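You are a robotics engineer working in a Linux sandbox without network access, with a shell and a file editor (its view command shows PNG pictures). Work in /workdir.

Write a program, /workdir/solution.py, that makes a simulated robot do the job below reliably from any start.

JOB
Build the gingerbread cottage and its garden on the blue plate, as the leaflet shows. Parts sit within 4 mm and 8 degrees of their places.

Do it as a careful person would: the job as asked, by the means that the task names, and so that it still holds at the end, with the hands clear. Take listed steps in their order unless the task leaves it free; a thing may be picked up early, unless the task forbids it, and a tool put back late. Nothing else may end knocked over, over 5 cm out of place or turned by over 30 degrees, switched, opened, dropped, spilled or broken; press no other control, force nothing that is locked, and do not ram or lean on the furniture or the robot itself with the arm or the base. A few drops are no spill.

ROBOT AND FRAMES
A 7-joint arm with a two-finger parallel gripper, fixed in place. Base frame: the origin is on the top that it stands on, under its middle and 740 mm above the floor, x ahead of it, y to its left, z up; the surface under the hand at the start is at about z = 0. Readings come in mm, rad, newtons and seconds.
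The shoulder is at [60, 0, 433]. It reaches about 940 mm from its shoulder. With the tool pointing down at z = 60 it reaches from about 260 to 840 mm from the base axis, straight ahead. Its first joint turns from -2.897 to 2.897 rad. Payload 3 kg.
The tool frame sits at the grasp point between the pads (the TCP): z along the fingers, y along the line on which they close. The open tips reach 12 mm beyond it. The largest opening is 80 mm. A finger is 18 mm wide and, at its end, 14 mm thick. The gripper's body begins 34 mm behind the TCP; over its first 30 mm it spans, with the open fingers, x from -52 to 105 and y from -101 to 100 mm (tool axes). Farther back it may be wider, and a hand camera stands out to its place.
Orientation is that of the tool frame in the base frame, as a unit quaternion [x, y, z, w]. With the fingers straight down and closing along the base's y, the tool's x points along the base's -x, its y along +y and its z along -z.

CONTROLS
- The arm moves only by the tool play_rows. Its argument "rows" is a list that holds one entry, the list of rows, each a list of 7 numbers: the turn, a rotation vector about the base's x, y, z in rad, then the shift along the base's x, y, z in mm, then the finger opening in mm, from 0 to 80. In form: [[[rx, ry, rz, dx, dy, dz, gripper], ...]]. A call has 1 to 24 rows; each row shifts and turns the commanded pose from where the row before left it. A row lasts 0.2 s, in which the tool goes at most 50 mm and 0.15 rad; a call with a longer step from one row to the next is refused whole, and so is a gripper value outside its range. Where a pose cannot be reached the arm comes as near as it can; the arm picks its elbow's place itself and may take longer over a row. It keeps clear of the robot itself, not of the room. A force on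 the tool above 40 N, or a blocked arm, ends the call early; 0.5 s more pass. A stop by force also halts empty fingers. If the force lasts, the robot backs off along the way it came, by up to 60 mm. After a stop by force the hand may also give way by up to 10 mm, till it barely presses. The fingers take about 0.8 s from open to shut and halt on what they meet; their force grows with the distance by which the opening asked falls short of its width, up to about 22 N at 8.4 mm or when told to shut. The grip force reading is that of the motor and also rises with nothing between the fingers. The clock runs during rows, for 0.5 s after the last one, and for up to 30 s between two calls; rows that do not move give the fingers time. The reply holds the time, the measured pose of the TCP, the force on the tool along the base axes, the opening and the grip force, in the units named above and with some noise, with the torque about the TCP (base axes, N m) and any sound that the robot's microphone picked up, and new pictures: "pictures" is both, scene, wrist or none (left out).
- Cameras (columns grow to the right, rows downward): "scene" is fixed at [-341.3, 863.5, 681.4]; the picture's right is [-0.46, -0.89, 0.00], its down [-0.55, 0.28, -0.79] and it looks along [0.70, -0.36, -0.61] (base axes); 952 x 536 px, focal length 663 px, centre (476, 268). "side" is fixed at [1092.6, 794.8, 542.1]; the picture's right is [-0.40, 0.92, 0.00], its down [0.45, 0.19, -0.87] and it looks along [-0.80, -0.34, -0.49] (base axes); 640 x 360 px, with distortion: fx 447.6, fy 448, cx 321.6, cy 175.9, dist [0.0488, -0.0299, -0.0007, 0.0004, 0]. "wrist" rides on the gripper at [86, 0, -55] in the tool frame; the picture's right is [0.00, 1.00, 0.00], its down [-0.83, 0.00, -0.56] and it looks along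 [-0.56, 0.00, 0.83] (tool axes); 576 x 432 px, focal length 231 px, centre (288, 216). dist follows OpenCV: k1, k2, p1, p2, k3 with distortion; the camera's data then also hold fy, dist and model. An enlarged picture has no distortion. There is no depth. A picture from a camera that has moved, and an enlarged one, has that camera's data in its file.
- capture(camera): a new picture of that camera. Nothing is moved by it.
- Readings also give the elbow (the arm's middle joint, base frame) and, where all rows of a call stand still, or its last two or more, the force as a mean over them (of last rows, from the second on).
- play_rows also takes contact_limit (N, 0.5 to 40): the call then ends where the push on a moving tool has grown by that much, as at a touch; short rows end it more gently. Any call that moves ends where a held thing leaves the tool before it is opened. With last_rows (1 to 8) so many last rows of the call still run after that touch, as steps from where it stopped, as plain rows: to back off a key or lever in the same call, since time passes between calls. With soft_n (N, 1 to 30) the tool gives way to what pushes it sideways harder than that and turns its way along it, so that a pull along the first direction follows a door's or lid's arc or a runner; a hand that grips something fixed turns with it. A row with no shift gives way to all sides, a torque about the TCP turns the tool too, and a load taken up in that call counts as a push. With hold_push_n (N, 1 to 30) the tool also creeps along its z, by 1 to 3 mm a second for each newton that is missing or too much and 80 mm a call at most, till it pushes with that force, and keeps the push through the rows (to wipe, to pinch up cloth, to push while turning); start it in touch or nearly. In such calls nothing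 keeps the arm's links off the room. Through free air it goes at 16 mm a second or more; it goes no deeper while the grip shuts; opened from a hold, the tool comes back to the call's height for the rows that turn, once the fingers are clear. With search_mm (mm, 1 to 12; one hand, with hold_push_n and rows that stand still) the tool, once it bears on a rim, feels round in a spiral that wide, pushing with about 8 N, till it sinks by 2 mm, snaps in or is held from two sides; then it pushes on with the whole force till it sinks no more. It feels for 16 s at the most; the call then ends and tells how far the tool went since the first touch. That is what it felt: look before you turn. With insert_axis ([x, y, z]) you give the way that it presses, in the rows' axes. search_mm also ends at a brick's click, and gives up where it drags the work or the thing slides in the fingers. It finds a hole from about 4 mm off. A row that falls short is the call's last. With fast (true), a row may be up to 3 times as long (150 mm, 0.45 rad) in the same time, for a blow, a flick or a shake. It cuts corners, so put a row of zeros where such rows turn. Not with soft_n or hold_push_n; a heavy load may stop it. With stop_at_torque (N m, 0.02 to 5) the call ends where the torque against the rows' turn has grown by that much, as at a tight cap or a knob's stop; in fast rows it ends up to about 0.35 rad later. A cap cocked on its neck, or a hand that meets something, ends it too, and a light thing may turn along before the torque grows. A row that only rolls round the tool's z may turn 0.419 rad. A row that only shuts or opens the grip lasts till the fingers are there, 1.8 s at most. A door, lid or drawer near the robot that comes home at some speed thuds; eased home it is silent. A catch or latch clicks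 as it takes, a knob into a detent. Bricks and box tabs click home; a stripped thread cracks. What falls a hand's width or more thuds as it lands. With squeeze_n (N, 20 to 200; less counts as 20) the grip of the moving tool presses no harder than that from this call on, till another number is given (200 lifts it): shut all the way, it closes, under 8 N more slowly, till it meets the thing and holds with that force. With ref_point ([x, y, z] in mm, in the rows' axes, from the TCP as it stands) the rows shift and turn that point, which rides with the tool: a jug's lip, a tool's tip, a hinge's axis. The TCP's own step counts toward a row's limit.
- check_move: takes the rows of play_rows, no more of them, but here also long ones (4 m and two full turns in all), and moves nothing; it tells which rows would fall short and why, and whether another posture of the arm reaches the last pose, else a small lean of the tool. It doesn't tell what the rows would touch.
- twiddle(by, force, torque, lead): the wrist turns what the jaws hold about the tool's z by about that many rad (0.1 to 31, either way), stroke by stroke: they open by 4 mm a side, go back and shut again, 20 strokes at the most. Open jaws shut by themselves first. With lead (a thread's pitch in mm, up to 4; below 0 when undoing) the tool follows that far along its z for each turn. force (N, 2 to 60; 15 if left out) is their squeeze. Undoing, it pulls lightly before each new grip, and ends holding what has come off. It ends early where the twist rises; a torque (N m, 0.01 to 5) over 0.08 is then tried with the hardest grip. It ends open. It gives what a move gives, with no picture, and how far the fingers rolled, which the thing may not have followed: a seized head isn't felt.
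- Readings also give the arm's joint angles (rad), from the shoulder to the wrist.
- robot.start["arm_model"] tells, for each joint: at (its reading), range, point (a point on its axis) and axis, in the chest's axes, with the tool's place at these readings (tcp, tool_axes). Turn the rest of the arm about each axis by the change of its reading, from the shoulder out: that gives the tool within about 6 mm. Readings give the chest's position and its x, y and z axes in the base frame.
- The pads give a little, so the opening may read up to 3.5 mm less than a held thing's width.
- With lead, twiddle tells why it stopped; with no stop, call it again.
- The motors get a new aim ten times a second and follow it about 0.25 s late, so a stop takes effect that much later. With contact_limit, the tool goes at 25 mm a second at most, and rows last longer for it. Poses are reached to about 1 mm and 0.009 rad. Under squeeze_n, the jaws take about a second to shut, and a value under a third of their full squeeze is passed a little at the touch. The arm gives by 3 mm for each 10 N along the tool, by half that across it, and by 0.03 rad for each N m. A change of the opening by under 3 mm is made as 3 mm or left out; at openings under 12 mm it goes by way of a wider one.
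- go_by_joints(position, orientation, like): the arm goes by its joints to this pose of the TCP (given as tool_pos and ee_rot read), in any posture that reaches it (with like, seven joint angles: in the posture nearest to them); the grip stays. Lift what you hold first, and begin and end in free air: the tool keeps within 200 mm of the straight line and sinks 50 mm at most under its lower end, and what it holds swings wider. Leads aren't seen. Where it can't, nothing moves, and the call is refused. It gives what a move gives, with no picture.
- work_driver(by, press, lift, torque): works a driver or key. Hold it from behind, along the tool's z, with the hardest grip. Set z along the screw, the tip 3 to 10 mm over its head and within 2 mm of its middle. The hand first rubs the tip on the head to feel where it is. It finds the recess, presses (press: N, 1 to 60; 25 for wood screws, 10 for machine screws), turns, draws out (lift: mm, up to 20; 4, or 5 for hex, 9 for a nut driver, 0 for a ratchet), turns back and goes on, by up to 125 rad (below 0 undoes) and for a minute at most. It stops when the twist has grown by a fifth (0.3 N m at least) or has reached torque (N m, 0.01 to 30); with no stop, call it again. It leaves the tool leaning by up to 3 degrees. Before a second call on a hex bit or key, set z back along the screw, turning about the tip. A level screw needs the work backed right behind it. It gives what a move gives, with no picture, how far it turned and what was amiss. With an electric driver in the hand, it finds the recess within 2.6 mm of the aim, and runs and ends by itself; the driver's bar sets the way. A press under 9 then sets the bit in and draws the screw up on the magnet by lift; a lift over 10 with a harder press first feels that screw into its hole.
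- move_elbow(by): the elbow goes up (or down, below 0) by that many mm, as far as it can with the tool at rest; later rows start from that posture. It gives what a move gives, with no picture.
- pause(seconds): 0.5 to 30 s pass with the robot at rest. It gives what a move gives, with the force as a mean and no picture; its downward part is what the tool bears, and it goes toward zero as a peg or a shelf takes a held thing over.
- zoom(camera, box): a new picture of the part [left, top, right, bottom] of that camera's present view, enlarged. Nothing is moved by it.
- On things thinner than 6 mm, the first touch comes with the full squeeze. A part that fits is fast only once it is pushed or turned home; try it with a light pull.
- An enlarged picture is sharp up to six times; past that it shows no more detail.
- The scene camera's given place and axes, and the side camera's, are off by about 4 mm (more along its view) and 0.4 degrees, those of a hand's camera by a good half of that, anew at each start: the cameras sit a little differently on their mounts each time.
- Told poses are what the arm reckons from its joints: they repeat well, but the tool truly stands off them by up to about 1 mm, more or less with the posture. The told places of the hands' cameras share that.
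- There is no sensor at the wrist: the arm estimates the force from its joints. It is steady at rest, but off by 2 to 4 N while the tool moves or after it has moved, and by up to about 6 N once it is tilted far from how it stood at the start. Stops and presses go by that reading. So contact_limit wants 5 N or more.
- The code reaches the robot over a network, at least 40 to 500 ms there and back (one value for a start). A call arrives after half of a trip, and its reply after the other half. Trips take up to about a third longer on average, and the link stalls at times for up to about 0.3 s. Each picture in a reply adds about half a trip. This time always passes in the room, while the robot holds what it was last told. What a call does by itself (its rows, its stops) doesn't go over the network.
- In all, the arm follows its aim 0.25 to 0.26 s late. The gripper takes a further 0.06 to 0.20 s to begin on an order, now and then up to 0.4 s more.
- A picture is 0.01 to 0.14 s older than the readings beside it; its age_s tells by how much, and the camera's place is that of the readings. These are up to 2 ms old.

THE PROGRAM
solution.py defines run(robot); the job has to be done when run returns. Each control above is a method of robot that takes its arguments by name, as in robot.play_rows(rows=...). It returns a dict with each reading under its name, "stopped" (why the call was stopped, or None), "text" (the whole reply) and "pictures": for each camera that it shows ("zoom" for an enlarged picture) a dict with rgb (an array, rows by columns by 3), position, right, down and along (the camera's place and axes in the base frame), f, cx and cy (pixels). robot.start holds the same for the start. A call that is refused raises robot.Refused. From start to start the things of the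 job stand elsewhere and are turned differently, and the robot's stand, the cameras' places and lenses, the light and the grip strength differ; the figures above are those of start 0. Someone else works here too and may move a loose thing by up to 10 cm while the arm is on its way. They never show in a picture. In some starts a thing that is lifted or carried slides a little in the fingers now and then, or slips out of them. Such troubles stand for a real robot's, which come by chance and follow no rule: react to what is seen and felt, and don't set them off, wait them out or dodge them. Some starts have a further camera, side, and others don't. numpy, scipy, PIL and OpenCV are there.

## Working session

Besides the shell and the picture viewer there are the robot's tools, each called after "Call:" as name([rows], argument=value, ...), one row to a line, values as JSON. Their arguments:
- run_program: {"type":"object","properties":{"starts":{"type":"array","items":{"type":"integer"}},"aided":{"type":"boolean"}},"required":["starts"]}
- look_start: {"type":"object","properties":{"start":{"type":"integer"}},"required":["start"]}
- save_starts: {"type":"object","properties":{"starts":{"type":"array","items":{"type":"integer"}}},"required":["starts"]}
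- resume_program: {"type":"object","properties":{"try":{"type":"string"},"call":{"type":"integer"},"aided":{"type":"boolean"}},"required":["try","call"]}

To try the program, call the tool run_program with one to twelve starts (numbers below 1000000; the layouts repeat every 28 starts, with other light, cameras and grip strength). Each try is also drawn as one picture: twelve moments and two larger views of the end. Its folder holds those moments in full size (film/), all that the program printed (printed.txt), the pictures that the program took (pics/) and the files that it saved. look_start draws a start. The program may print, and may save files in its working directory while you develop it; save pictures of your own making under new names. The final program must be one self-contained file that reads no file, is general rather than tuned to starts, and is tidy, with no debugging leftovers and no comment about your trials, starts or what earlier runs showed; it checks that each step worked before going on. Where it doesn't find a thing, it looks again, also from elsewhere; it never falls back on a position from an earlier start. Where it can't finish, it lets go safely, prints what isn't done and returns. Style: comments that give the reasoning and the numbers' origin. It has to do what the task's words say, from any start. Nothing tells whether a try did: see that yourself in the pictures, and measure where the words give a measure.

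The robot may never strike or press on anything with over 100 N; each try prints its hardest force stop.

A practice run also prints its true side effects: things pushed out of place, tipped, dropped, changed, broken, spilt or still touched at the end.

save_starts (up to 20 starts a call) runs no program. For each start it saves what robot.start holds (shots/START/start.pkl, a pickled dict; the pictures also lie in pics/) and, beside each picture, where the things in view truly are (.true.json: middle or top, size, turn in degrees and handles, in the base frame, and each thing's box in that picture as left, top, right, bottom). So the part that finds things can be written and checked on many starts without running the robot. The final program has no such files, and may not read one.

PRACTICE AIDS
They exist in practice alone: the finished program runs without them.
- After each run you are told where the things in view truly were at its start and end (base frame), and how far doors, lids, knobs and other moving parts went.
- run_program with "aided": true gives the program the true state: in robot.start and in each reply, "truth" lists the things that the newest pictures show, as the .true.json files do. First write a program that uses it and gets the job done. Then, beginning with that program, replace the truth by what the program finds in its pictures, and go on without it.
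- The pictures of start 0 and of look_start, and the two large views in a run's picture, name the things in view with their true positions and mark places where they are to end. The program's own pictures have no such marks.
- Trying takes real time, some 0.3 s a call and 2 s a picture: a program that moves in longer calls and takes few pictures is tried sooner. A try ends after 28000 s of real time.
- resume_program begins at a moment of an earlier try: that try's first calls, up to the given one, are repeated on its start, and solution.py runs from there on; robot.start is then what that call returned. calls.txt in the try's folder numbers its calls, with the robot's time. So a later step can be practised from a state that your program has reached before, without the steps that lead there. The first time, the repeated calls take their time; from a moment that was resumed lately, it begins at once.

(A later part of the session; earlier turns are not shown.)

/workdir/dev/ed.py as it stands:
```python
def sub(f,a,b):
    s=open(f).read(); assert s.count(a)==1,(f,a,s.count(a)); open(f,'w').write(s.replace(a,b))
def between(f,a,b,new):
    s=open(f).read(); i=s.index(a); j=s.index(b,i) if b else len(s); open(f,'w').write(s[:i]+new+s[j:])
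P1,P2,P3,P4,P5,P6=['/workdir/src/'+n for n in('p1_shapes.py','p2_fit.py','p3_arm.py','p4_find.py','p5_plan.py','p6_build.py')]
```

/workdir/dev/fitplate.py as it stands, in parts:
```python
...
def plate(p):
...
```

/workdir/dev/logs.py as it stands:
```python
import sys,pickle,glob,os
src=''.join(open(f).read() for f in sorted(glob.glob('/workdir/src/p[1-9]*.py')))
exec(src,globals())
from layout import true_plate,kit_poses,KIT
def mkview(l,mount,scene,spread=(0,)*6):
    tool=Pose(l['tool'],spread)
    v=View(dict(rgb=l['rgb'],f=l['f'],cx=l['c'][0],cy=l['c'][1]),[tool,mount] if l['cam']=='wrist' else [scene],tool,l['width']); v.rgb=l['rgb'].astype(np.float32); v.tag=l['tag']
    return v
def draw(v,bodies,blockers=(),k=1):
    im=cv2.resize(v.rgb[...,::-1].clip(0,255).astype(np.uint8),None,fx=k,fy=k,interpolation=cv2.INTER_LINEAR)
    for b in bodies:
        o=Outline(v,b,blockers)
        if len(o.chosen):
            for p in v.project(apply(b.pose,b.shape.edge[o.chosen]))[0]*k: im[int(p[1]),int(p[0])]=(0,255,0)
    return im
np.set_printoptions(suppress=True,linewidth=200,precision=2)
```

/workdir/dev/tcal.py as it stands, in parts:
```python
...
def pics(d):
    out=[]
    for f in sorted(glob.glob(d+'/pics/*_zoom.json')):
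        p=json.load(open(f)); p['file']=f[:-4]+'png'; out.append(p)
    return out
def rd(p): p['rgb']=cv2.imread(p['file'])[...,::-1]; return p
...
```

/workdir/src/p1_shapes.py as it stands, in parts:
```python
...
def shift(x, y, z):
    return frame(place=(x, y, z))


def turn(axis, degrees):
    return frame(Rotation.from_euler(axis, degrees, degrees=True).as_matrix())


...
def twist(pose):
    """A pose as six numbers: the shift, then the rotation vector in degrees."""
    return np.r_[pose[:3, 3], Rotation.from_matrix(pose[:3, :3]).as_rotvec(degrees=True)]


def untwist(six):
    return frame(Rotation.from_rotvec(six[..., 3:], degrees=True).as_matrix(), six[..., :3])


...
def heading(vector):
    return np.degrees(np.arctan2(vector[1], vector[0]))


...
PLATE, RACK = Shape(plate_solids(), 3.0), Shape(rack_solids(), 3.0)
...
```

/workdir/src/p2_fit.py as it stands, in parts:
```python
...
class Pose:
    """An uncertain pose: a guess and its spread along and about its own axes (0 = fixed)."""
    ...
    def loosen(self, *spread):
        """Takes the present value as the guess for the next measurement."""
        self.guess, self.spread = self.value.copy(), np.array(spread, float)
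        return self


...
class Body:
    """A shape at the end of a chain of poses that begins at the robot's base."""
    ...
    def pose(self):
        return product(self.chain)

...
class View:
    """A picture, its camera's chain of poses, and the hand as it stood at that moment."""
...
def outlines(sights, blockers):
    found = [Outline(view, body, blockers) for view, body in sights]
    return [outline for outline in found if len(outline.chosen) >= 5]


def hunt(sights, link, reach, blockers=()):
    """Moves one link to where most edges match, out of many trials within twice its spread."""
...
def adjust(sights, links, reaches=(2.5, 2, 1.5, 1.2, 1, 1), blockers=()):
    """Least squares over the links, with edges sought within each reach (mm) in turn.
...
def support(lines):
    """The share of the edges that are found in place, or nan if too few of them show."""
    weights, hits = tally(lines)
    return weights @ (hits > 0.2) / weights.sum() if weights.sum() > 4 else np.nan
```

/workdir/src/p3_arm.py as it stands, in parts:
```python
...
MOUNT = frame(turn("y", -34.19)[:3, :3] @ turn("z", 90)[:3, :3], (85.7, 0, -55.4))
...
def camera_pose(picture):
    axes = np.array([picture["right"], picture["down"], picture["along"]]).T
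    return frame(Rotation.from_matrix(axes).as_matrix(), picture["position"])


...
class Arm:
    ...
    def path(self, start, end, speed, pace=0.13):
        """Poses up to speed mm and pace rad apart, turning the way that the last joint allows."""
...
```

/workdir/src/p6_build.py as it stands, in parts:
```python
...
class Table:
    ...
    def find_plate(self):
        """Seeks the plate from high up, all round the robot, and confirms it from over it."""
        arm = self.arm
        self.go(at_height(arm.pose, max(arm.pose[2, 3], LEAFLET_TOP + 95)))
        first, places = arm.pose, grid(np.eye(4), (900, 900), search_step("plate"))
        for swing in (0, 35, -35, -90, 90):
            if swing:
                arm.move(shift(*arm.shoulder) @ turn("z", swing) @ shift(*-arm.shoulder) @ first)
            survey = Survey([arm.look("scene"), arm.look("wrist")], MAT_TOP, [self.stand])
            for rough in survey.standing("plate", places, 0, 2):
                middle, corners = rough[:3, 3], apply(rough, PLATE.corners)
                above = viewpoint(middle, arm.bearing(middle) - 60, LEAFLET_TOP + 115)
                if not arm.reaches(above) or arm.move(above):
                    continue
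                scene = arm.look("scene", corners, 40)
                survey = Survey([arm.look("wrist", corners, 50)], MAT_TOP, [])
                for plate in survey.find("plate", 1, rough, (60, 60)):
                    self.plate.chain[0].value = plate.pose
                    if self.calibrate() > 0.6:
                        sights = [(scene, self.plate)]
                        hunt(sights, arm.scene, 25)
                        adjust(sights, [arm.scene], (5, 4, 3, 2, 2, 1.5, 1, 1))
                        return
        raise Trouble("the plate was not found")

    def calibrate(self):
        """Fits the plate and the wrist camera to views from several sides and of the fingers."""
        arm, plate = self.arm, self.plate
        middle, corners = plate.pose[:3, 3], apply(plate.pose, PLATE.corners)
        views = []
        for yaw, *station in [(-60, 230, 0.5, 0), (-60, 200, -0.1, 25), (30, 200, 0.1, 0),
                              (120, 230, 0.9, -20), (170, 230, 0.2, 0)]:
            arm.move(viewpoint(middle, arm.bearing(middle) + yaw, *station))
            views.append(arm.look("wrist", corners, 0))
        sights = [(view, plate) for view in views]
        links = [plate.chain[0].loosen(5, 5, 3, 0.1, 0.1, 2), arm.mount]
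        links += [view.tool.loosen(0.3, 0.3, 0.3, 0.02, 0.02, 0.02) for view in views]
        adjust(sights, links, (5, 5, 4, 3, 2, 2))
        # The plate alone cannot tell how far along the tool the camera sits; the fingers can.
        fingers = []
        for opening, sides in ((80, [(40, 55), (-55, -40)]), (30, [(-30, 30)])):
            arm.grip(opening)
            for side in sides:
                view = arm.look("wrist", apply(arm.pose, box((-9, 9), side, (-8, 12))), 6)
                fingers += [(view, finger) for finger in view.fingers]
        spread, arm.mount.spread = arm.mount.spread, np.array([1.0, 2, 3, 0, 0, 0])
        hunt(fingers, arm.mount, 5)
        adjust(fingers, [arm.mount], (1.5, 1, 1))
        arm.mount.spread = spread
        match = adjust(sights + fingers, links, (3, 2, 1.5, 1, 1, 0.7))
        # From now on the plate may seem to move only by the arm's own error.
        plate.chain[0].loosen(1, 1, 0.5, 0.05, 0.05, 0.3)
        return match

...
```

```bash
cd /workdir/dev && cat > tcal2.py <<'EOF'
from tcal import *
def load(d):
    P=pics(d); st=pickle.load(open(d+'/state00.pkl','rb')); mount=Pose(MOUNT,(2,2,3,.3,.3,.3)); V=[]
    for p,w in zip(P[4:12],[80]*5+[80.1,80.1,30.0]):
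        tool=Pose(shift(*-st['off'])@camera_pose(p)@inv(MOUNT)); V.append(View(rd(p),[tool,mount],tool,w))
    return st,mount,V
if __name__=='__main__':
  for s in sys.argv[1:]:
    d='../runs/052_start'+s
    for name,tilt,ms,ts in (('as is',.1,.3,(.3,.02)),('tilt',1,.3,(.3,.02)),('mount',.1,1,(.3,.02)),('tools',.1,.3,(1,.2))):
        st,mount,V=load(d); mount.spread[3:]=ms
        T=st['plate']; plate=Body(PLATE,Pose(shift(*T[:3,3])@turn('z',heading(T[:,0]))))
        sights=[(v,plate) for v in V[:5]]; links=[plate.chain[0].loosen(5,5,3,tilt,tilt,2),mount]+[v.tool.loosen(*[ts[0]]*3,*[ts[1]]*3) for v in V[:5]]
        a=adjust(sights,links,(5,5,4,3,2,2))
        F=[(v,f) for v in V[5:] for f in v.fingers]; sp,mount.spread=mount.spread,np.array([1.,2,3,0,0,0]); hunt(F,mount,5); adjust(F,[mount],(1.5,1,1)); mount.spread=sp
        m=adjust(sights+F,links,(3,2,1.5,1,1,.7))
        print(s,name,'%.2f %.2f'%(a,m),twist(inv(MOUNT)@mount.value),[round(float(support(outlines([x],()))),2) for x in sights],'%.2f'%support(outlines(F,())),plate.pose[:3,3],twist(turn('z',180)@plate.pose)[3:])
        if name=='tools':
            for v in V[:5]: print('     ',twist(inv(v.tool.guess)@v.tool.value))
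        if name=='as is':
            ims=[draw(v,[plate]+v.fingers) for v in V[:6]]; cv2.imwrite('cal%s.jpg'%s,np.vstack([np.hstack(ims[:3]),np.hstack(ims[3:])]),[1,90])
EOF
OMP_NUM_THREADS=1 python3 tcal2.py 32 52 47
```

```text
32 as is 0.68 0.67 [ 0.39 -2.72 -2.15  0.43  0.16 -0.11] [0.55, 0.58, 0.63, 0.77, 0.6] 0.82 [318.24 456.94  15.31] [-0.22 -0.18 -1.2 ]
32 tilt 0.66 0.65 [ 0.35 -2.64 -2.75  0.58  0.23 -0.1 ] [0.47, 0.58, 0.58, 0.76, 0.62] 0.80 [318.5  456.91  14.51] [-0.13 -0.37 -1.2 ]
32 mount 0.68 0.66 [ 0.23 -2.72 -2.27  0.46  0.22 -0.17] [0.53, 0.56, 0.62, 0.77, 0.6] 0.82 [318.26 456.9   15.25] [-0.19 -0.12 -1.15]
32 tools 0.67 0.69 [ 1.15 -3.02 -2.29  0.29 -0.16  0.01] [0.47, 0.57, 0.57, 0.76, 0.92] 0.82 [318.94 456.64  15.17] [-0.12 -0.12 -1.37]
      [ 0.66  0.79 -0.84  0.05  0.09  0.04]
      [ 1.07  1.09 -0.41  0.05 -0.02 -0.24]
      [ 0.53 -0.03  0.53  0.23  0.    0.39]
      [-0.6   0.3   0.18 -0.29  0.31  0.16]
      [ 0.52  2.23  1.15 -0.1  -0.19 -0.17]
52 as is 0.71 0.88 [ 1.18 -0.91  4.88 -0.4   0.04 -0.21] [0.86, 0.89, 0.88, 0.9, 0.92] 0.85 [287.87 451.18  16.65] [-0.    0.08 -0.53]
52 tilt 0.71 0.88 [ 1.17 -0.9   4.89 -0.39  0.04 -0.21] [0.85, 0.89, 0.88, 0.9, 0.92] 0.85 [287.87 451.18  16.65] [-0.01  0.11 -0.53]
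52 mount 0.71 0.88 [ 1.13 -0.93  4.87 -0.41  0.05 -0.23] [0.86, 0.89, 0.88, 0.9, 0.92] 0.84 [287.87 451.18  16.66] [-0.01  0.08 -0.51]
52 tools 0.74 0.88 [ 1.15 -0.93  4.79 -0.38  0.06 -0.22] [0.86, 0.88, 0.88, 0.88, 0.91] 0.85 [287.59 451.24  16.79] [ 0.01  0.06 -0.53]
      [-0.09 -0.01  0.34  0.04  0.03 -0.02]
      [-0.03  0.    0.31 -0.   -0.03  0.06]
      [-0.15 -0.    0.43 -0.17 -0.01 -0.09]
      [ 0.1   0.21 -0.58  0.1  -0.06 -0.03]
      [-0.17 -0.3  -0.65  0.05 -0.02  0.01]
47 as is 0.89 0.88 [-0.86 -1.41  3.25  0.09  0.03  0.09] [0.87, 0.9, 0.9, 0.9, 0.87] 0.84 [283.22 458.01  16.23] [-0.05  0.03  0.9 ]
47 tilt 0.89 0.88 [-0.89 -1.4   3.27  0.1   0.04  0.08] [0.87, 0.9, 0.9, 0.9, 0.87] 0.84 [283.22 458.01  16.21] [-0.06  0.04  0.91]
47 mount 0.89 0.88 [-0.85 -1.4   3.26  0.1   0.03  0.09] [0.87, 0.9, 0.9, 0.9, 0.87] 0.84 [283.22 458.01  16.22] [-0.05  0.03  0.89]
47 tools 0.89 0.88 [-0.87 -1.44  3.23  0.09  0.04  0.08] [0.87, 0.9, 0.9, 0.9, 0.87] 0.84 [283.16 457.97  16.23] [-0.02  0.02  0.9 ]
      [-0.11 -0.14  0.03 -0.01  0.08 -0.02]
      [-0.02 -0.09 -0.05  0.   -0.01  0.01]
      [-0.22  0.04  0.16 -0.04  0.04 -0.03]
      [-0.09  0.01 -0.39 -0.02  0.02  0.05]
      [-0.08 -0.13  0.25 -0.   -0.02 -0.  ]
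```

```bash
cd /workdir/dev && grep -H " cal " ../runs/0[2-5]*/log.txt | sed 's/.log.txt:/ /; s/  */ /g' | cut -c9-120 | tail -32; cat > tcal3.py <<'EOF'
from tcal2 import *
from multiprocessing import Pool
import time
def fit(mount,V,plate,new):
    views=V[:5]; sights=[(v,plate) for v in views]; links=[plate.chain[0].loosen(5,5,3,.1,.1,2),mount]
    if new:
        for v in views: hunt([(v,plate)],v.tool.loosen(4,4,4,0,0,0.8),14)
        links+=[v.tool for v in views]
        adjust(sights,links,(2,1.5,1))
        for v in views: v.tool.spread=np.array([.3,.3,.3,.02,.02,.02])
        a=adjust(sights,links,(1.5,3,2,1.5))
    else:
        links+=[v.tool.loosen(.3,.3,.3,.02,.02,.02) for v in views]
        a=adjust(sights,links,(5,5,4,3,2,2))
    F=[(v,f) for v in V[5:] for f in v.fingers]; sp,mount.spread=mount.spread,np.array([1.,2,3,0,0,0]); hunt(F,mount,5); adjust(F,[mount],(1.5,1,1)); mount.spread=sp
    return a,adjust(sights+F,links,(3,2,1.5,1,1,.7))
def job(d):
    rnd=np.random.default_rng(0); out=[]
    for k in range(5):
        e=rnd.normal(0,1,6)*(2.5,2.5,1.5,0,0,0.5)
        for new in (0,1):
            st,mount,V=load(d); T=st['plate']; plate=Body(PLATE,Pose(shift(*T[:3,3])@turn('z',heading(T[:,0]))@untwist(e))); t=time.time()
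            a,m=fit(mount,V,plate,new); out.append((new,a,m,time.time()-t,*plate.pose[:3,3]))
    o=np.array(out); return '%s old %s new %s %s t %.1f %s sd %s'%(d[8:],o[0::2,2],o[1::2,1],o[1::2,2],o[1::2,3].mean(),o[1,4:],o[1::2,4:].std(0))
if __name__=='__main__':
    D=[os.path.dirname(f) for f in sorted(glob.glob('../runs/03[1256]*/state00.pkl')+glob.glob('../runs/05[0-9]*/state00.pkl'))]
    D=[d for d in D if ' cal ' in open(d+'/log.txt').read()]
    with Pool(2) as p:
        for r in p.imap(job,D): print(r)
EOF
OMP_NUM_THREADS=1 timeout 560 python3 tcal3.py
```

```text
025_start3 17 25 cal 0.8697866799433187 [ 0.39 -0.37 0.69 0. -0.06 -0.26] [-0.99 -0.51 2.12 -0.05 0.03 -0.01]
025_start6 17 22 cal 0.8536467437795215 [-0.47 0.67 1.25 0.02 0.02 -0.46] [ 1.02 -1.82 -0.87 -0.09 -0.06 -0.2 ]
026_start0 17 19 cal 0.8359112569330518 [-0.12 0.62 1.16 0. 0.01 -0.02] [-1.22 1.31 -2.25 -0.03 0.14 0.05]
026_start1 17 22 cal 0.8822398277055613 [0.43 0.53 0.69 0.06 0.06 0.23] [-0.78 0.32 3.33 0.05 -0.24 -0.05]
026_start3 17 25 cal 0.8651616606083794 [ 0.39 -0.35 0.69 0. -0.05 -0.26] [-0.98 -0.52 2.12 -0.05 0.03 0. ]
026_start6 17 22 cal 0.8524085207451941 [-0.45 0.64 1.23 0.02 0.02 -0.46] [ 1.02 -1.81 -0.86 -0.09 -0.06 -0.2 ]
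028_start1 23 26 cal 0.66 [-0.55 2.2 -1.21 0.07 -0.43 0.02] [-0.74 0.41 3.58 0.1 -0.37 -0.17] [276.28 450.05 16.
028_start6 23 26 cal 0.86 [ 1.35 -0.01 0.01 0.14 -0.07 0.1 ] [ 0.99 -1.83 -0.78 -0.11 -0.06 -0.21] [422.55 346.2
029_start2 22 29 cal 0.86 [ 0.7 1.93 -1.37 -0.05 0.03 0.2 ] [-2.46 -1.03 1.52 0.11 0.13 -0.16] [281.62 465.41 16
029_start3 22 29 cal 0.87 [-0.19 0.4 -0.5 0.02 -0.02 -0.05] [-0.88 -0.56 2.05 -0.07 0. 0.05] [348.44 449.46 16.7
029_start4 22 29 cal 0.84 [ 2.23 0.38 1.31 0.05 -0.05 0.15] [-0.89 0.21 -3.19 0.15 0.08 -0.11] [315.45 457.47 16
029_start5 22 26 cal 0.70 [ 1.83 -2. 0.11 0.03 -0.08 0.07] [ 1.82 -0.6 -0.53 0.27 0.18 0.08] [274.77 463.51 17.1
031_start1 22 25 cal 0.86 [-0.6 2.7 -2.1 0. -0. -0. ] [-0.8 0.2 3.3 0. -0.3 -0.1] [276.1 449.7 16.8]
031_start25 22 30 cal 0.77 [-2.7 -0.2 0.6 0.1 0.1 -0.2] [ 1. 2.9 1.3 -0. -0. 0.1] [573.2 78.5 16.5]
031_start3 22 29 cal 0.88 [-0.2 0.4 -0.8 0. -0. -0.1] [-0.9 -0.6 2.1 -0.1 -0. 0.1] [348.4 449.4 16.7]
031_start6 22 25 cal 0.87 [ 1.8 -0.2 -0.2 0. 0. 0.2] [ 1.1 -1.9 -0.9 -0.1 -0.1 -0.2] [422.6 346.4 17.3]
032_start1 22 25 cal 0.90 [-1. 2.7 -1.8 0. 0. -0.1] [-0.7 0.3 3.3 0.1 -0.3 -0.1] [276.5 449.5 16.7]
032_start25 22 30 cal 0.79 [-2.8 -0.2 0.9 0.1 0.1 -0.1] [ 0.9 2.3 1.9 -0.5 -0.1 -0.1] [573.2 78.5 16.8]
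032_start3 22 29 cal 0.89 [-0.6 0.5 -0.8 -0. -0. -0.1] [-0.8 -0.6 2.1 -0.1 -0. 0.1] [348.5 449.4 16.7]
032_start6 22 26 cal 0.87 [ 1.8 -0.4 -0.1 0. 0. 0. ] [ 1.2 -1.9 -0.9 -0.1 -0.1 -0.1] [422.4 346.5 17. ]
036_start1 22 25 cal 0.89 [-1.1 2.7 -1.9 0. 0. -0.1] [-0.7 0.4 3.4 0.1 -0.3 -0.1] [276.5 449.5 16.7]
036_start25 22 30 cal 0.78 [-2.6 -0.2 0.9 0. 0.1 -0.1] [ 0.8 2.3 1.9 -0.5 -0. -0.1] [573. 78.6 16.8]
036_start3 22 29 cal 0.89 [-0.5 0.5 -0.6 -0. -0.1 -0.2] [-0.8 -0.6 2.1 -0.1 -0. 0.1] [348.5 449.5 16.7]
036_start5 22 26 cal 0.89 [ 2.6 -2.1 -0.2 -0.1 -0. -0.2] [ 2.2 -0.7 -0.3 0.2 0. 0.2] [273.9 463.6 16.5]
050_start11 22 25 cal 0.88 [-2.4 0. -0.3 -0.1 -0. -0.1] [-0.4 1.7 1.6 -0. 0. 0.1] [332. 444.8 16.5]
050_start7 22 24 cal 0.86 [ 1. -0.8 -1.1 -0. -0.1 -0.1] [ 1.5 0.1 1.6 0.3 -0.1 -0. ] [286.1 452.1 16.7]
052_start32 22 28 cal 0.65 [ 1.2 -0.3 -1.6 -0.2 -0.2 0.3] [ 0.2 -2.8 -2.3 0.4 0.2 -0.3] [318.8 456.9 15.5]
052_start39 22 28 cal 0.87 [ 1.1 -0.5 2.6 -0.1 -0.1 -0.1] [-0.1 1. -4.3 -0. 0.1 0. ] [331.1 445.6 16.5]
052_start41 22 26 cal 0.86 [-1.2 -0.8 0.5 -0.1 0.1 -0.1] [ 0.3 0.7 -0.3 -0.2 0.1 0.2] [303.9 450.2 16.9]
052_start44 22 24 cal 0.88 [ 1.3 1.1 -1.9 -0. 0. -0.2] [-1. -3.4 1.5 -0.2 -0. 0.1] [305.8 455.8 16.2]
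052_start47 22 32 cal 0.88 [ 0.7 0.7 -2.4 -0. 0. -0.1] [-0.9 -1.3 3.4 0.1 0. 0.1] [283.2 458. 16.2]
052_start52 22 29 cal 0.70 [-2.5 -0.5 -0.9 -0. 0.3 0.5] [ 0.9 -1. 5.3 -0.5 0. -0.5] [286.2 451.2 17.6]
031_start1 old [0.9  0.73 0.7  0.9  0.9 ] new [0.92 0.92 0.92 0.92 0.92] [0.9 0.9 0.9 0.9 0.9] t 0.7 [276.57 449.52  16.55] sd [0.   0.   0.01]
031_start25 old [0.89 0.63 0.67 0.61 0.81] new [0.91 0.91 0.91 0.91 0.91] [0.89 0.89 0.89 0.89 0.89] t 0.7 [574.2   77.47  16.27] sd [0.   0.   0.01]
031_start3 old [0.88 0.78 0.67 0.88 0.88] new [0.9 0.9 0.9 0.9 0.9] [0.88 0.88 0.88 0.88 0.88] t 0.7 [348.44 449.45  16.68] sd [0. 0. 0.]
031_start6 old [0.87 0.85 0.65 0.87 0.86] new [0.88 0.88 0.88 0.88 0.88] [0.87 0.87 0.87 0.87 0.87] t 0.7 [422.45 346.45  17.15] sd [0. 0. 0.]
032_start1 old [0.9  0.77 0.7  0.9  0.9 ] new [0.92 0.92 0.92 0.92 0.92] [0.9 0.9 0.9 0.9 0.9] t 0.6 [276.53 449.55  16.54] sd [0.   0.   0.01]
032_start25 old [0.89 0.55 0.71 0.62 0.8 ] new [0.91 0.91 0.91 0.91 0.91] [0.89 0.89 0.89 0.89 0.89] t 0.6 [574.2   77.49  16.23] sd [0.   0.   0.01]
032_start3 old [0.89 0.75 0.64 0.89 0.89] new [0.9 0.9 0.9 0.9 0.9] [0.89 0.89 0.89 0.89 0.89] t 0.6 [348.45 449.43  16.71] sd [0.   0.   0.01]
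032_start6 old [0.87 0.84 0.66 0.86 0.82] new [0.88 0.88 0.88 0.88 0.88] [0.87 0.87 0.87 0.87 0.87] t 0.6 [422.43 346.46  17.1 ] sd [0. 0. 0.]
036_start1 old [0.9  0.77 0.7  0.9  0.9 ] new [0.92 0.92 0.92 0.92 0.92] [0.9 0.9 0.9 0.9 0.9] t 0.6 [276.57 449.54  16.55] sd [0. 0. 0.]
036_start25 old [0.87 0.63 0.73 0.61 0.81] new [0.91 0.91 0.91 0.91 0.91] [0.89 0.89 0.89 0.89 0.89] t 0.6 [574.2   77.47  16.25] sd [0.   0.   0.01]
036_start3 old [0.88 0.78 0.62 0.89 0.88] new [0.9 0.9 0.9 0.9 0.9] [0.89 0.89 0.88 0.89 0.88] t 0.6 [348.45 449.45  16.72] sd [0. 0. 0.]
036_start5 old [0.9  0.72 0.67 0.9  0.86] new [0.91 0.91 0.91 0.91 0.91] [0.9 0.9 0.9 0.9 0.9] t 0.6 [273.82 463.65  16.38] sd [0.   0.   0.01]
050_start11 old [0.88 0.88 0.62 0.88 0.88] new [0.91 0.91 0.91 0.91 0.91] [0.88 0.88 0.88 0.88 0.88] t 0.6 [332.02 444.82  16.57] sd [0.   0.   0.01]
050_start7 old [0.86 0.79 0.58 0.86 0.86] new [0.87 0.87 0.87 0.87 0.87] [0.86 0.86 0.86 0.86 0.86] t 0.6 [286.11 452.11  16.8 ] sd [0.   0.   0.01]
052_start32 old [0.71 0.66 0.55 0.65 0.59] new [0.92 0.92 0.89 0.92 0.92] [0.9 0.9 0.9 0.9 0.9] t 0.6 [316.13 457.65  16.68] sd [0.   0.   0.01]
052_start39 old [0.87 0.86 0.62 0.87 0.87] new [0.89 0.89 0.89 0.89 0.89] [0.87 0.87 0.87 0.87 0.87] t 0.6 [331.08 445.63  16.56] sd [0.   0.   0.01]
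052_start41 old [0.86 0.86 0.63 0.86 0.86] new [0.88 0.88 0.88 0.88 0.88] [0.86 0.86 0.86 0.86 0.86] t 0.6 [303.88 450.2   16.92] sd [0.   0.   0.01]
052_start44 old [0.89 0.87 0.58 0.81 0.88] new [0.9 0.9 0.9 0.9 0.9] [0.88 0.89 0.89 0.89 0.89] t 0.6 [305.85 455.84  16.25] sd [0.   0.   0.01]
052_start47 old [0.88 0.69 0.55 0.88 0.87] new [0.89 0.89 0.89 0.89 0.89] [0.88 0.88 0.88 0.88 0.88] t 0.7 [283.22 458.01  16.23] sd [0.   0.   0.01]
052_start52 old [0.88 0.37 0.75 0.67 0.73] new [0.89 0.89 0.89 0.89 0.89] [0.88 0.88 0.88 0.88 0.88] t 0.7 [287.9  451.18  16.63] sd [0. 0. 0.]
```

```bash
cd /workdir && cat > /tmp/e.py <<'EOF'
import sys; sys.path.insert(0,'dev')
from ed import *
sub(P6,'''        links = [plate.chain[0].loosen(5, 5, 3, 0.1, 0.1, 2), arm.mount]
        links += [view.tool.loosen(0.3, 0.3, 0.3, 0.02, 0.02, 0.02) for view in views]
        adjust(sights, links, (5, 5, 4, 3, 2, 2))
''','''        links = [plate.chain[0].loosen(5, 5, 3, 0.1, 0.1, 2), arm.mount]
        links += [view.tool for view in views]
        # The camera can be off by a rail's width, so each view first finds its match on its own.
        for view in views:
            hunt([(view, plate)], view.tool.loosen(4, 4, 4, 0, 0, 0.8), 14)
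        adjust(sights, links, (2, 1.5, 1))
        for view in views:
            view.tool.spread = np.array([0.3, 0.3, 0.3, 0.02, 0.02, 0.02])
        adjust(sights, links, (1.5, 3, 2, 1.5))
''')
sub(P6,"self.calibrate() > 0.6","self.calibrate() > 0.7")
EOF
python3 /tmp/e.py
python3 - <<'EOF'
import pickle,numpy as np
np.set_printoptions(suppress=True,precision=2,linewidth=200,floatmode='fixed')
for s in (47,32):
    D=pickle.load(open('runs/053_start%d/D.pkl'%s,'rb')); S=[[]]; cur=None
    for t,e,r in D:
        if t=='top': S.append([e])
        elif t not in('down','door','post','wait'): S[-1].append(e)
    S=np.array([x for x in S if len(x)==6])
    print(s,'sd',S.std((0,1)),'lag1',(S[:,1:]*S[:,:-1]).mean()/S.var(),'lag2',(S[:,2:]*S[:,:-2]).mean()/S.var(),'sum sd',[S[:,:k].sum(1).std().round(2) for k in range(1,7)])
EOF
```

```text
47 sd [0.41 0.38 0.46] lag1 -0.49313649188106257 lag2 0.0033373090612978788 sum sd [np.float64(0.41), np.float64(0.42), np.float64(0.47), np.float64(0.49), np.float64(0.45), np.float64(0.46)]
32 sd [0.41 0.42 0.43] lag1 -0.47523976130538576 lag2 0.05134738112507927 sum sd [np.float64(0.42), np.float64(0.44), np.float64(0.42), np.float64(0.44), np.float64(0.45), np.float64(0.49)]
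```

```bash
cd /workdir; ls; wc -l src/*.py; cat mk.py; cat dev/harness.py
```

```text
dev
log.txt
mk.py
old
pics
runs
shots
solution.py
src
start0
   309 src/p1_shapes.py
   243 src/p2_fit.py
   234 src/p3_arm.py
   402 src/p4_find.py
   311 src/p5_plan.py
   564 src/p6_build.py
    12 src/p7_run.py
  2075 total
import sys,glob,base64,pickle
# mk.py [last] [state file or -] [drops dict]
last=int(sys.argv[1]) if len(sys.argv)>1 else 20
st=open(sys.argv[2],'rb').read() if len(sys.argv)>2 and sys.argv[2]!='-' else b''
s=''.join(open(f).read() for f in sorted(glob.glob('/workdir/src/p[1-9]*.py')))+open('/workdir/dev/harness.py').read()
open('/workdir/solution.py','w').write(s+'LAST=%d\nSTATE=%r\nDROPS=%s\n'%(last,base64.b64encode(st).decode(),sys.argv[3] if len(sys.argv)>3 else '{}'))
if st: print('call',pickle.loads(st)['calls'])

# ======================= development harness (not part of the final program) =================
import pickle,base64,time,traceback,os,sys
np.set_printoptions(suppress=True,linewidth=220,precision=1)
LOGF=open('log.txt','w'); T0=time.time(); CALLS=[0]; ROB=[None]; REC=[]
def L(*a): print('%3d %4.0f'%(CALLS[0],ROB[0].clock if ROB[0] else 0),*a,file=LOGF,flush=True)
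class Rob:
    def __init__(s,r): s.r=r; s.start=r.start; s.Refused=r.Refused; s.clock=r.start['clock']; s.last=r.start; s.truth=r.start.get('truth'); s.b=None; s.truths=[]
    def __getattr__(s,n):
        def f(**k):
            CALLS[0]+=1; J=s.last['joint angles']; o=getattr(s.r,n)(**k)
            if 'clock' in o and 'joint angles' in o: s.clock=o['clock']; s.last=o
            if 'truth' in o and n=='zoom': s.truth=o['truth']; s.truths=s.truths[-2:]+[o['truth']]
            if n=='zoom': REC.append({k:v for k,v in o['pictures']['zoom'].items()})
            if o.get('stopped'): L('STOP',n,o['stopped'][:150].replace('the force on the tool changed by as much as was asked','touch').split('; the commanded')[0],o.get('wrist_force'),o.get('tool_pos'),o.get('width'),o.get('grasp_force'))
            extra=[x for x in o['text'].split('\n') if x.split(':')[0] not in('clock','tool_pos','ee_rot','wrist_force','ft_torque','width','grasp_force','joint angles','elbow','chest position','chest axes',"joints allow a turn about the tool's z of",'truth')]
            extra=[x[:200] for x in extra if not x.startswith(('mean force','stopped','hardest press','stops so far'))]
            if extra and n=='play_rows': L('TEXT',extra)
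            if n in('move_elbow','go_by_joints'): L('ELBOW',n,k.get('by'),np.array(J),np.array(o['joint angles']),o['elbow'][2])
            if n=='check_move' and 'would fall short' in o['text']: L('CHECK',o['text'][:160])
            return o
        return f
def err(part,n=3):
    """true middle minus the estimate"""
    c=apply(part.pose,part.shape.middle); T=[t for tr in ROB[0].truths[-n:] if tr for t in (tr['things'] if isinstance(tr,dict) else tr) if part.kind in t['name']]
    if not T: return ''
    t=min(T,key=lambda t:norm(t['centre']-c)); e=t['centre']-c
    return 'ERR%s %s tilt %s/%.0f'%('!' if norm(e)>3 else '',e.round(),t['tilt'],np.degrees(np.arccos(min(1,part.pose[2,2]))))
def overlay(v,bodies,blockers):
    im=v.rgb[...,::-1].clip(0,255).astype(np.uint8).copy()
    for b in bodies:
        o=Outline(v,b,blockers)
        if len(o.chosen):
            for p in v.project(apply(b.pose,b.shape.edge[o.chosen]))[0]: cv2.circle(im,(int(p[0]),int(p[1])),1,(0,255,0),-1)
    return cv2.resize(im,(int(im.shape[1]*432/im.shape[0]),432),interpolation=cv2.INTER_AREA)
VIEWS=[]
_look=Arm.look
def look(s,*a,**k):
    v=_look(s,*a,**k); VIEWS.append(v); del VIEWS[:-4]; return v
Arm.look=look
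def save(tag,views,bodies,blockers): cv2.imwrite('v%04d_%s.jpg'%(CALLS[0],tag.replace(' ','')),np.hstack([overlay(v,bodies,blockers) for v in views]),[1,85])
def record(st,tag,**k): pickle.dump(dict(st=st,tag=tag,truths=ROB[0].truths,pics=[dict(p,rgb=cv2.imencode('.jpg',p['rgb'],[1,97])[1]) for p in REC],**k),open('m%04d.pkl'%CALLS[0],'wb'))
_ml=Builder.measure_loose
def ml(s,part):
    st=state(s,s.loose.index(part)); del REC[:]; p=part.chain[0].value
    r=_ml(s,part); record(st,'loose'); l=part.chain[0]; L(' loose %.2f'%r,twist(inv(p)@l.value)[[0,1,2,5]],err(part,1)); save('loose_'+part.kind,VIEWS[-1:],[part],s.things); return r
Builder.measure_loose=ml
_ms=Builder.measure_site
def ms(s,goal,part=None):
    st=state(s,0); del REC[:]
    r=_ms(s,goal,part); record(st,'built' if part else 'held',goal=(goal.kind,goal.seat,goal.base)); pl=s.plate.chain[0]; b=part or s.load.part(VIEWS[-2].tool); l=b.chain[-1] if part else s.load.slide
    L(' built' if part else ' held ','%.2f %.2f'%(s.site_match,r),'plate',twist(inv(pl.guess)@pl.value)[[0,1,2,5]],'sl',twist(VIEWS[-1].slack.value)[:2],'part',twist(inv(goal.seat)@l.value) if part else twist(l.value),err(b),*([] if part else ['gain %.1f'%(DBG[1][0]-DBG[0][0])]))
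    save(('built_' if part else 'held_')+goal.kind,VIEWS[-2:],[b,s.plate],s.things+[b]); return r
Builder.measure_site=ms
_grip=Arm.grip
PIN=[]
def grip_(s,o,**k):
    f=ROB[0].last['wrist_force']; p=s.pose; _grip(s,o,**k)
    if PIN: PIN.append('%.1f/%.1f'%(s.width,s.force) if s.force>0.3 else '%.1f'%s.width)
    else: L(' grip',o,'->',s.width,ROB[0].last['grasp_force'],'force',f,ROB[0].last['wrist_force'],'moved',twist(inv(p)@s.pose)[:3])
Arm.grip=grip_
_pinch=Arm.pinch
def pinch_(s,w,l):
    PIN.append(' pinch'); _pinch(s,w,l); L(PIN[0],len(PIN)-1,*(PIN[2::2] if w<11 else PIN[1:][-4:])); del PIN[:]
Arm.pinch=pinch_
_move=Arm.move
def move_(s,*w,**k):
    r=_move(s,*w,**k); w=w[-1]; e=twist(inv(w)@s.pose)
    if ('contact_limit' in k and k['speed']<4) or norm(e[:3])>2: L(' move',k,'err',(s.pose-w)[:3,3],e[3:],'w',s.width,s.force)
    return r
Arm.move=move_
_seek=Table.seek
def seek(s,views,centre,half,anyhow):
    st=state(s,0); old=s.things; t=time.time(); _seek(s,views,centre,half,anyhow); new=[p for p in s.things if p not in old]
    L(' seek',len(new),'missing',[k for k in GRIPS if s.missing(k)],'%.0fs'%(time.time()-t),*([(p.kind,(inv(s.plate.pose)@p.pose)[:3,3].round().tolist(),err(p)) for p in new] if len(new)<5 else []))
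    ims=[overlay(v,s.things[2:],s.things) for v in views]; ims=[cv2.resize(i,(448,336),interpolation=cv2.INTER_AREA) for i in ims]; ims+=[ims[0]*0]*(-len(ims)%3)
    cv2.imwrite('v%04d_seek.jpg'%CALLS[0],np.vstack([np.hstack(ims[i:i+3]) for i in range(0,len(ims),3)]),[1,85])
    pickle.dump(dict(st=st,truths=ROB[0].truths,centre=centre,half=half,anyhow=anyhow,views=[dict(rgb=cv2.imencode('.jpg',v.rgb.round().astype(np.uint8),[1,97])[1],f=v.f,c=v.centre,tool=v.tool.value,cam='wrist' if v.tool in v.camera else 'scene',width=s.arm.width) for v in views]),open('s%04d.pkl'%CALLS[0],'wb'))
Table.seek=seek
_rev=Table.review
def rev(s,views):
    st=state(s,0); old=[p.kind for p in s.things[2:]]; ob=set(s.built); RM.append([]); _rev(s,views); c=collections.Counter(old)-collections.Counter(p.kind for p in s.things[2:])
    L(' review dropped',dict(c),'unbuilt',[STEPS.index(x) for x in ob-set(s.built)],*RM.pop())
_rm=Table.remeasure; RM=[]
def rm(s,part,views):
    p=part.pose; m=_rm(s,part,views)
    if RM: RM[-1].append('%s %.2f %.0f/%.0f'%(part.kind[:3],m,*misfit(part.kind,inv(p)@part.pose)))
    return m
Table.remeasure=rm
Table.review=rev
_cal=Table.calibrate
def cal(s):
    P=s.plate.pose; q=_cal(s); L('cal %.2f'%q,twist(inv(P)@s.plate.pose),twist(inv(MOUNT)@s.arm.mount.value),s.plate.pose[:3,3]); return q
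Table.calibrate=cal
def rep(s,step,trouble): L('TROUBLE',step.kind,str(trouble)[:60],(inv(s.plate.pose)@s.arm.pose)[:3,3]); print('T',STEPS.index(step),str(trouble)[:28],end='; '); snap(s)
Builder.report=rep
_ch=Builder.choose
def ch(s,step):
    t=time.time(); r=cost,part,grip,grasp,goal,route=_ch(s,step)
    L(' plan g%d'%[g is grip for g in GRIPS[part.kind]].index(True),'%.1f'%cost,'seat' if goal is step else ('REST',twist(goal.seat).round().tolist()),'%.1fs'%(time.time()-t)); return r
Builder.choose=ch
_carry=Builder.carry
def carry(s,end):
    n=len(s.built)
    if DROPS.get(n):
        frac,up=DROPS[n].pop(0); arm=s.arm; P=s.room().over([arm.pose]+arm.path(arm.pose,end,20),apply(inv(s.load.grasp),SHAPES[s.load.kind].edge)); P=P[:max(1,int(frac*len(P)))]
        s.go(*P,shift(0,0,up)@P[-1],speed=25); o=arm.opening; L('FORCED DROP',(inv(s.plate.pose)@s.load.part(Pose(arm.pose)).pose)[:3,3])
        arm.opening=min(80,s.load.grip.width+5); d=unit(end[:3,3]-arm.pose[:3,3])*(1,1,0)*15; arm.play([[0,0,0,*map(float,d),arm.opening]]*3); arm.play([[0.]*6+[arm.opening]]*3); arm.force=0
        raise Trouble('forced drop')
    _carry(s,end)
Builder.carry=carry
_pick=Builder.pick
def pick_(s,part,grip,grasp):
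    _pick(s,part,grip,grasp)
    if part.pose[2,2]<0.9:
        p=s.load.part(Pose(s.arm.pose)); c=apply(p.pose,p.shape.corners); V=[s.arm.look('wrist',c,25),s.arm.look('scene',c,40)]
        L(' lifted',err(p,2),'w',s.arm.width,s.arm.force); save('lifted',V,[p],s.things)
Builder.pick=pick_
def snap(b):
    for c in('wrist','scene'): b.arm.look(c,apply(b.arm.pose,box((-80,80),(-80,80),(-20,150))))
    save('trouble',VIEWS[-2:],[],[])
def dump(b,n): pickle.dump(state(b,n),open('state%02d.pkl'%n,'wb'))
def state(b,n):
    return dict(pose=b.arm.pose,elbow=b.arm.elbow,width=b.arm.width,load=b.load and (b.load.kind,tuple(b.load.grip),b.load.slide.value,b.load.slide.guess),n=n,calls=CALLS[0],mount=b.arm.mount.value,scene=b.arm.scene.value,off=b.arm.told_offset,opening=b.arm.opening,lenses={k:dict(v,rgb=v['rgb'].shape) for k,v in b.arm.lenses.items()},shoulder=b.arm.shoulder,
        plate=b.plate.pose,plate0=b.plate.chain[0].guess,loose=[(p.kind,p.pose) for p in b.loose],built=[(STEPS.index(s),p.chain[-1].value) for s,p in b.built.items()])
def run(robot):
    r=ROB[0]=Rob(robot)
    if STATE:
        st=pickle.loads(base64.b64decode(STATE)); CALLS[0]=st['calls']; first=st['n']
        r.start=dict(r.start,pictures={k:dict(v,rgb=np.zeros(v['rgb'],np.uint8)) for k,v in st['lenses'].items()},arm_model=dict(point=[0,st['shoulder']]))
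        r.start['chest position']=np.zeros(3); r.start.setdefault('text','')
        if 'tool_pos' not in r.start: r.start.update(robot.pause(seconds=0.5),pictures=r.start['pictures']); r.start['chest position']=np.zeros(3); CALLS[0]+=1
        r.last=r.start
        b=r.b=Builder(r); b.arm.mount=Pose(st['mount']); b.arm.scene=Pose(st['scene'],(4,4,8,.4,.4,.4)); b.arm.told_offset=st['off']; b.arm.opening=st['opening']
        b.plate.chain[0].value=st['plate0']; b.plate.chain[0].loosen(1,1,.5,.05,.05,.3); b.loose=[loose_part(k,p) for k,p in st['loose']]
        for k,p in st['built']: b.built[STEPS[k]]=Part(STEPS[k].kind,*b.base(STEPS[k]).chain,Pose(p))
    else:
        first=0; b=r.b=Builder(r); b.find_plate(); b.find_parts()
    if LAST<20: b.open_steps=lambda:[x for x in STEPS[:LAST] if x not in b.built]
    try:
        try: b.build()
        except (Trouble,SystemExit) as e: L('FAILED',e); print('FAILED',e); snap(b)
        b.leave()
    except Exception: L('CRASH',traceback.format_exc()); print('CRASH')
    L('END real %.0f'%(time.time()-T0),'built',len(b.built)); print('built',len(b.built))
_adv=Builder.advance; SEEN=set(); TRIES=collections.Counter(); MAXTRY=7
def adv(s,step):
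    n=STEPS.index(step)
    if n not in SEEN: SEEN.add(n); dump(s,n)
    TRIES[n]+=1
    if TRIES[n]>MAXTRY: raise SystemExit
    L('STEP',n,step.kind,'real %.0f'%(time.time()-T0),s.arm.angles); return _adv(s,step)
Builder.advance=adv
```

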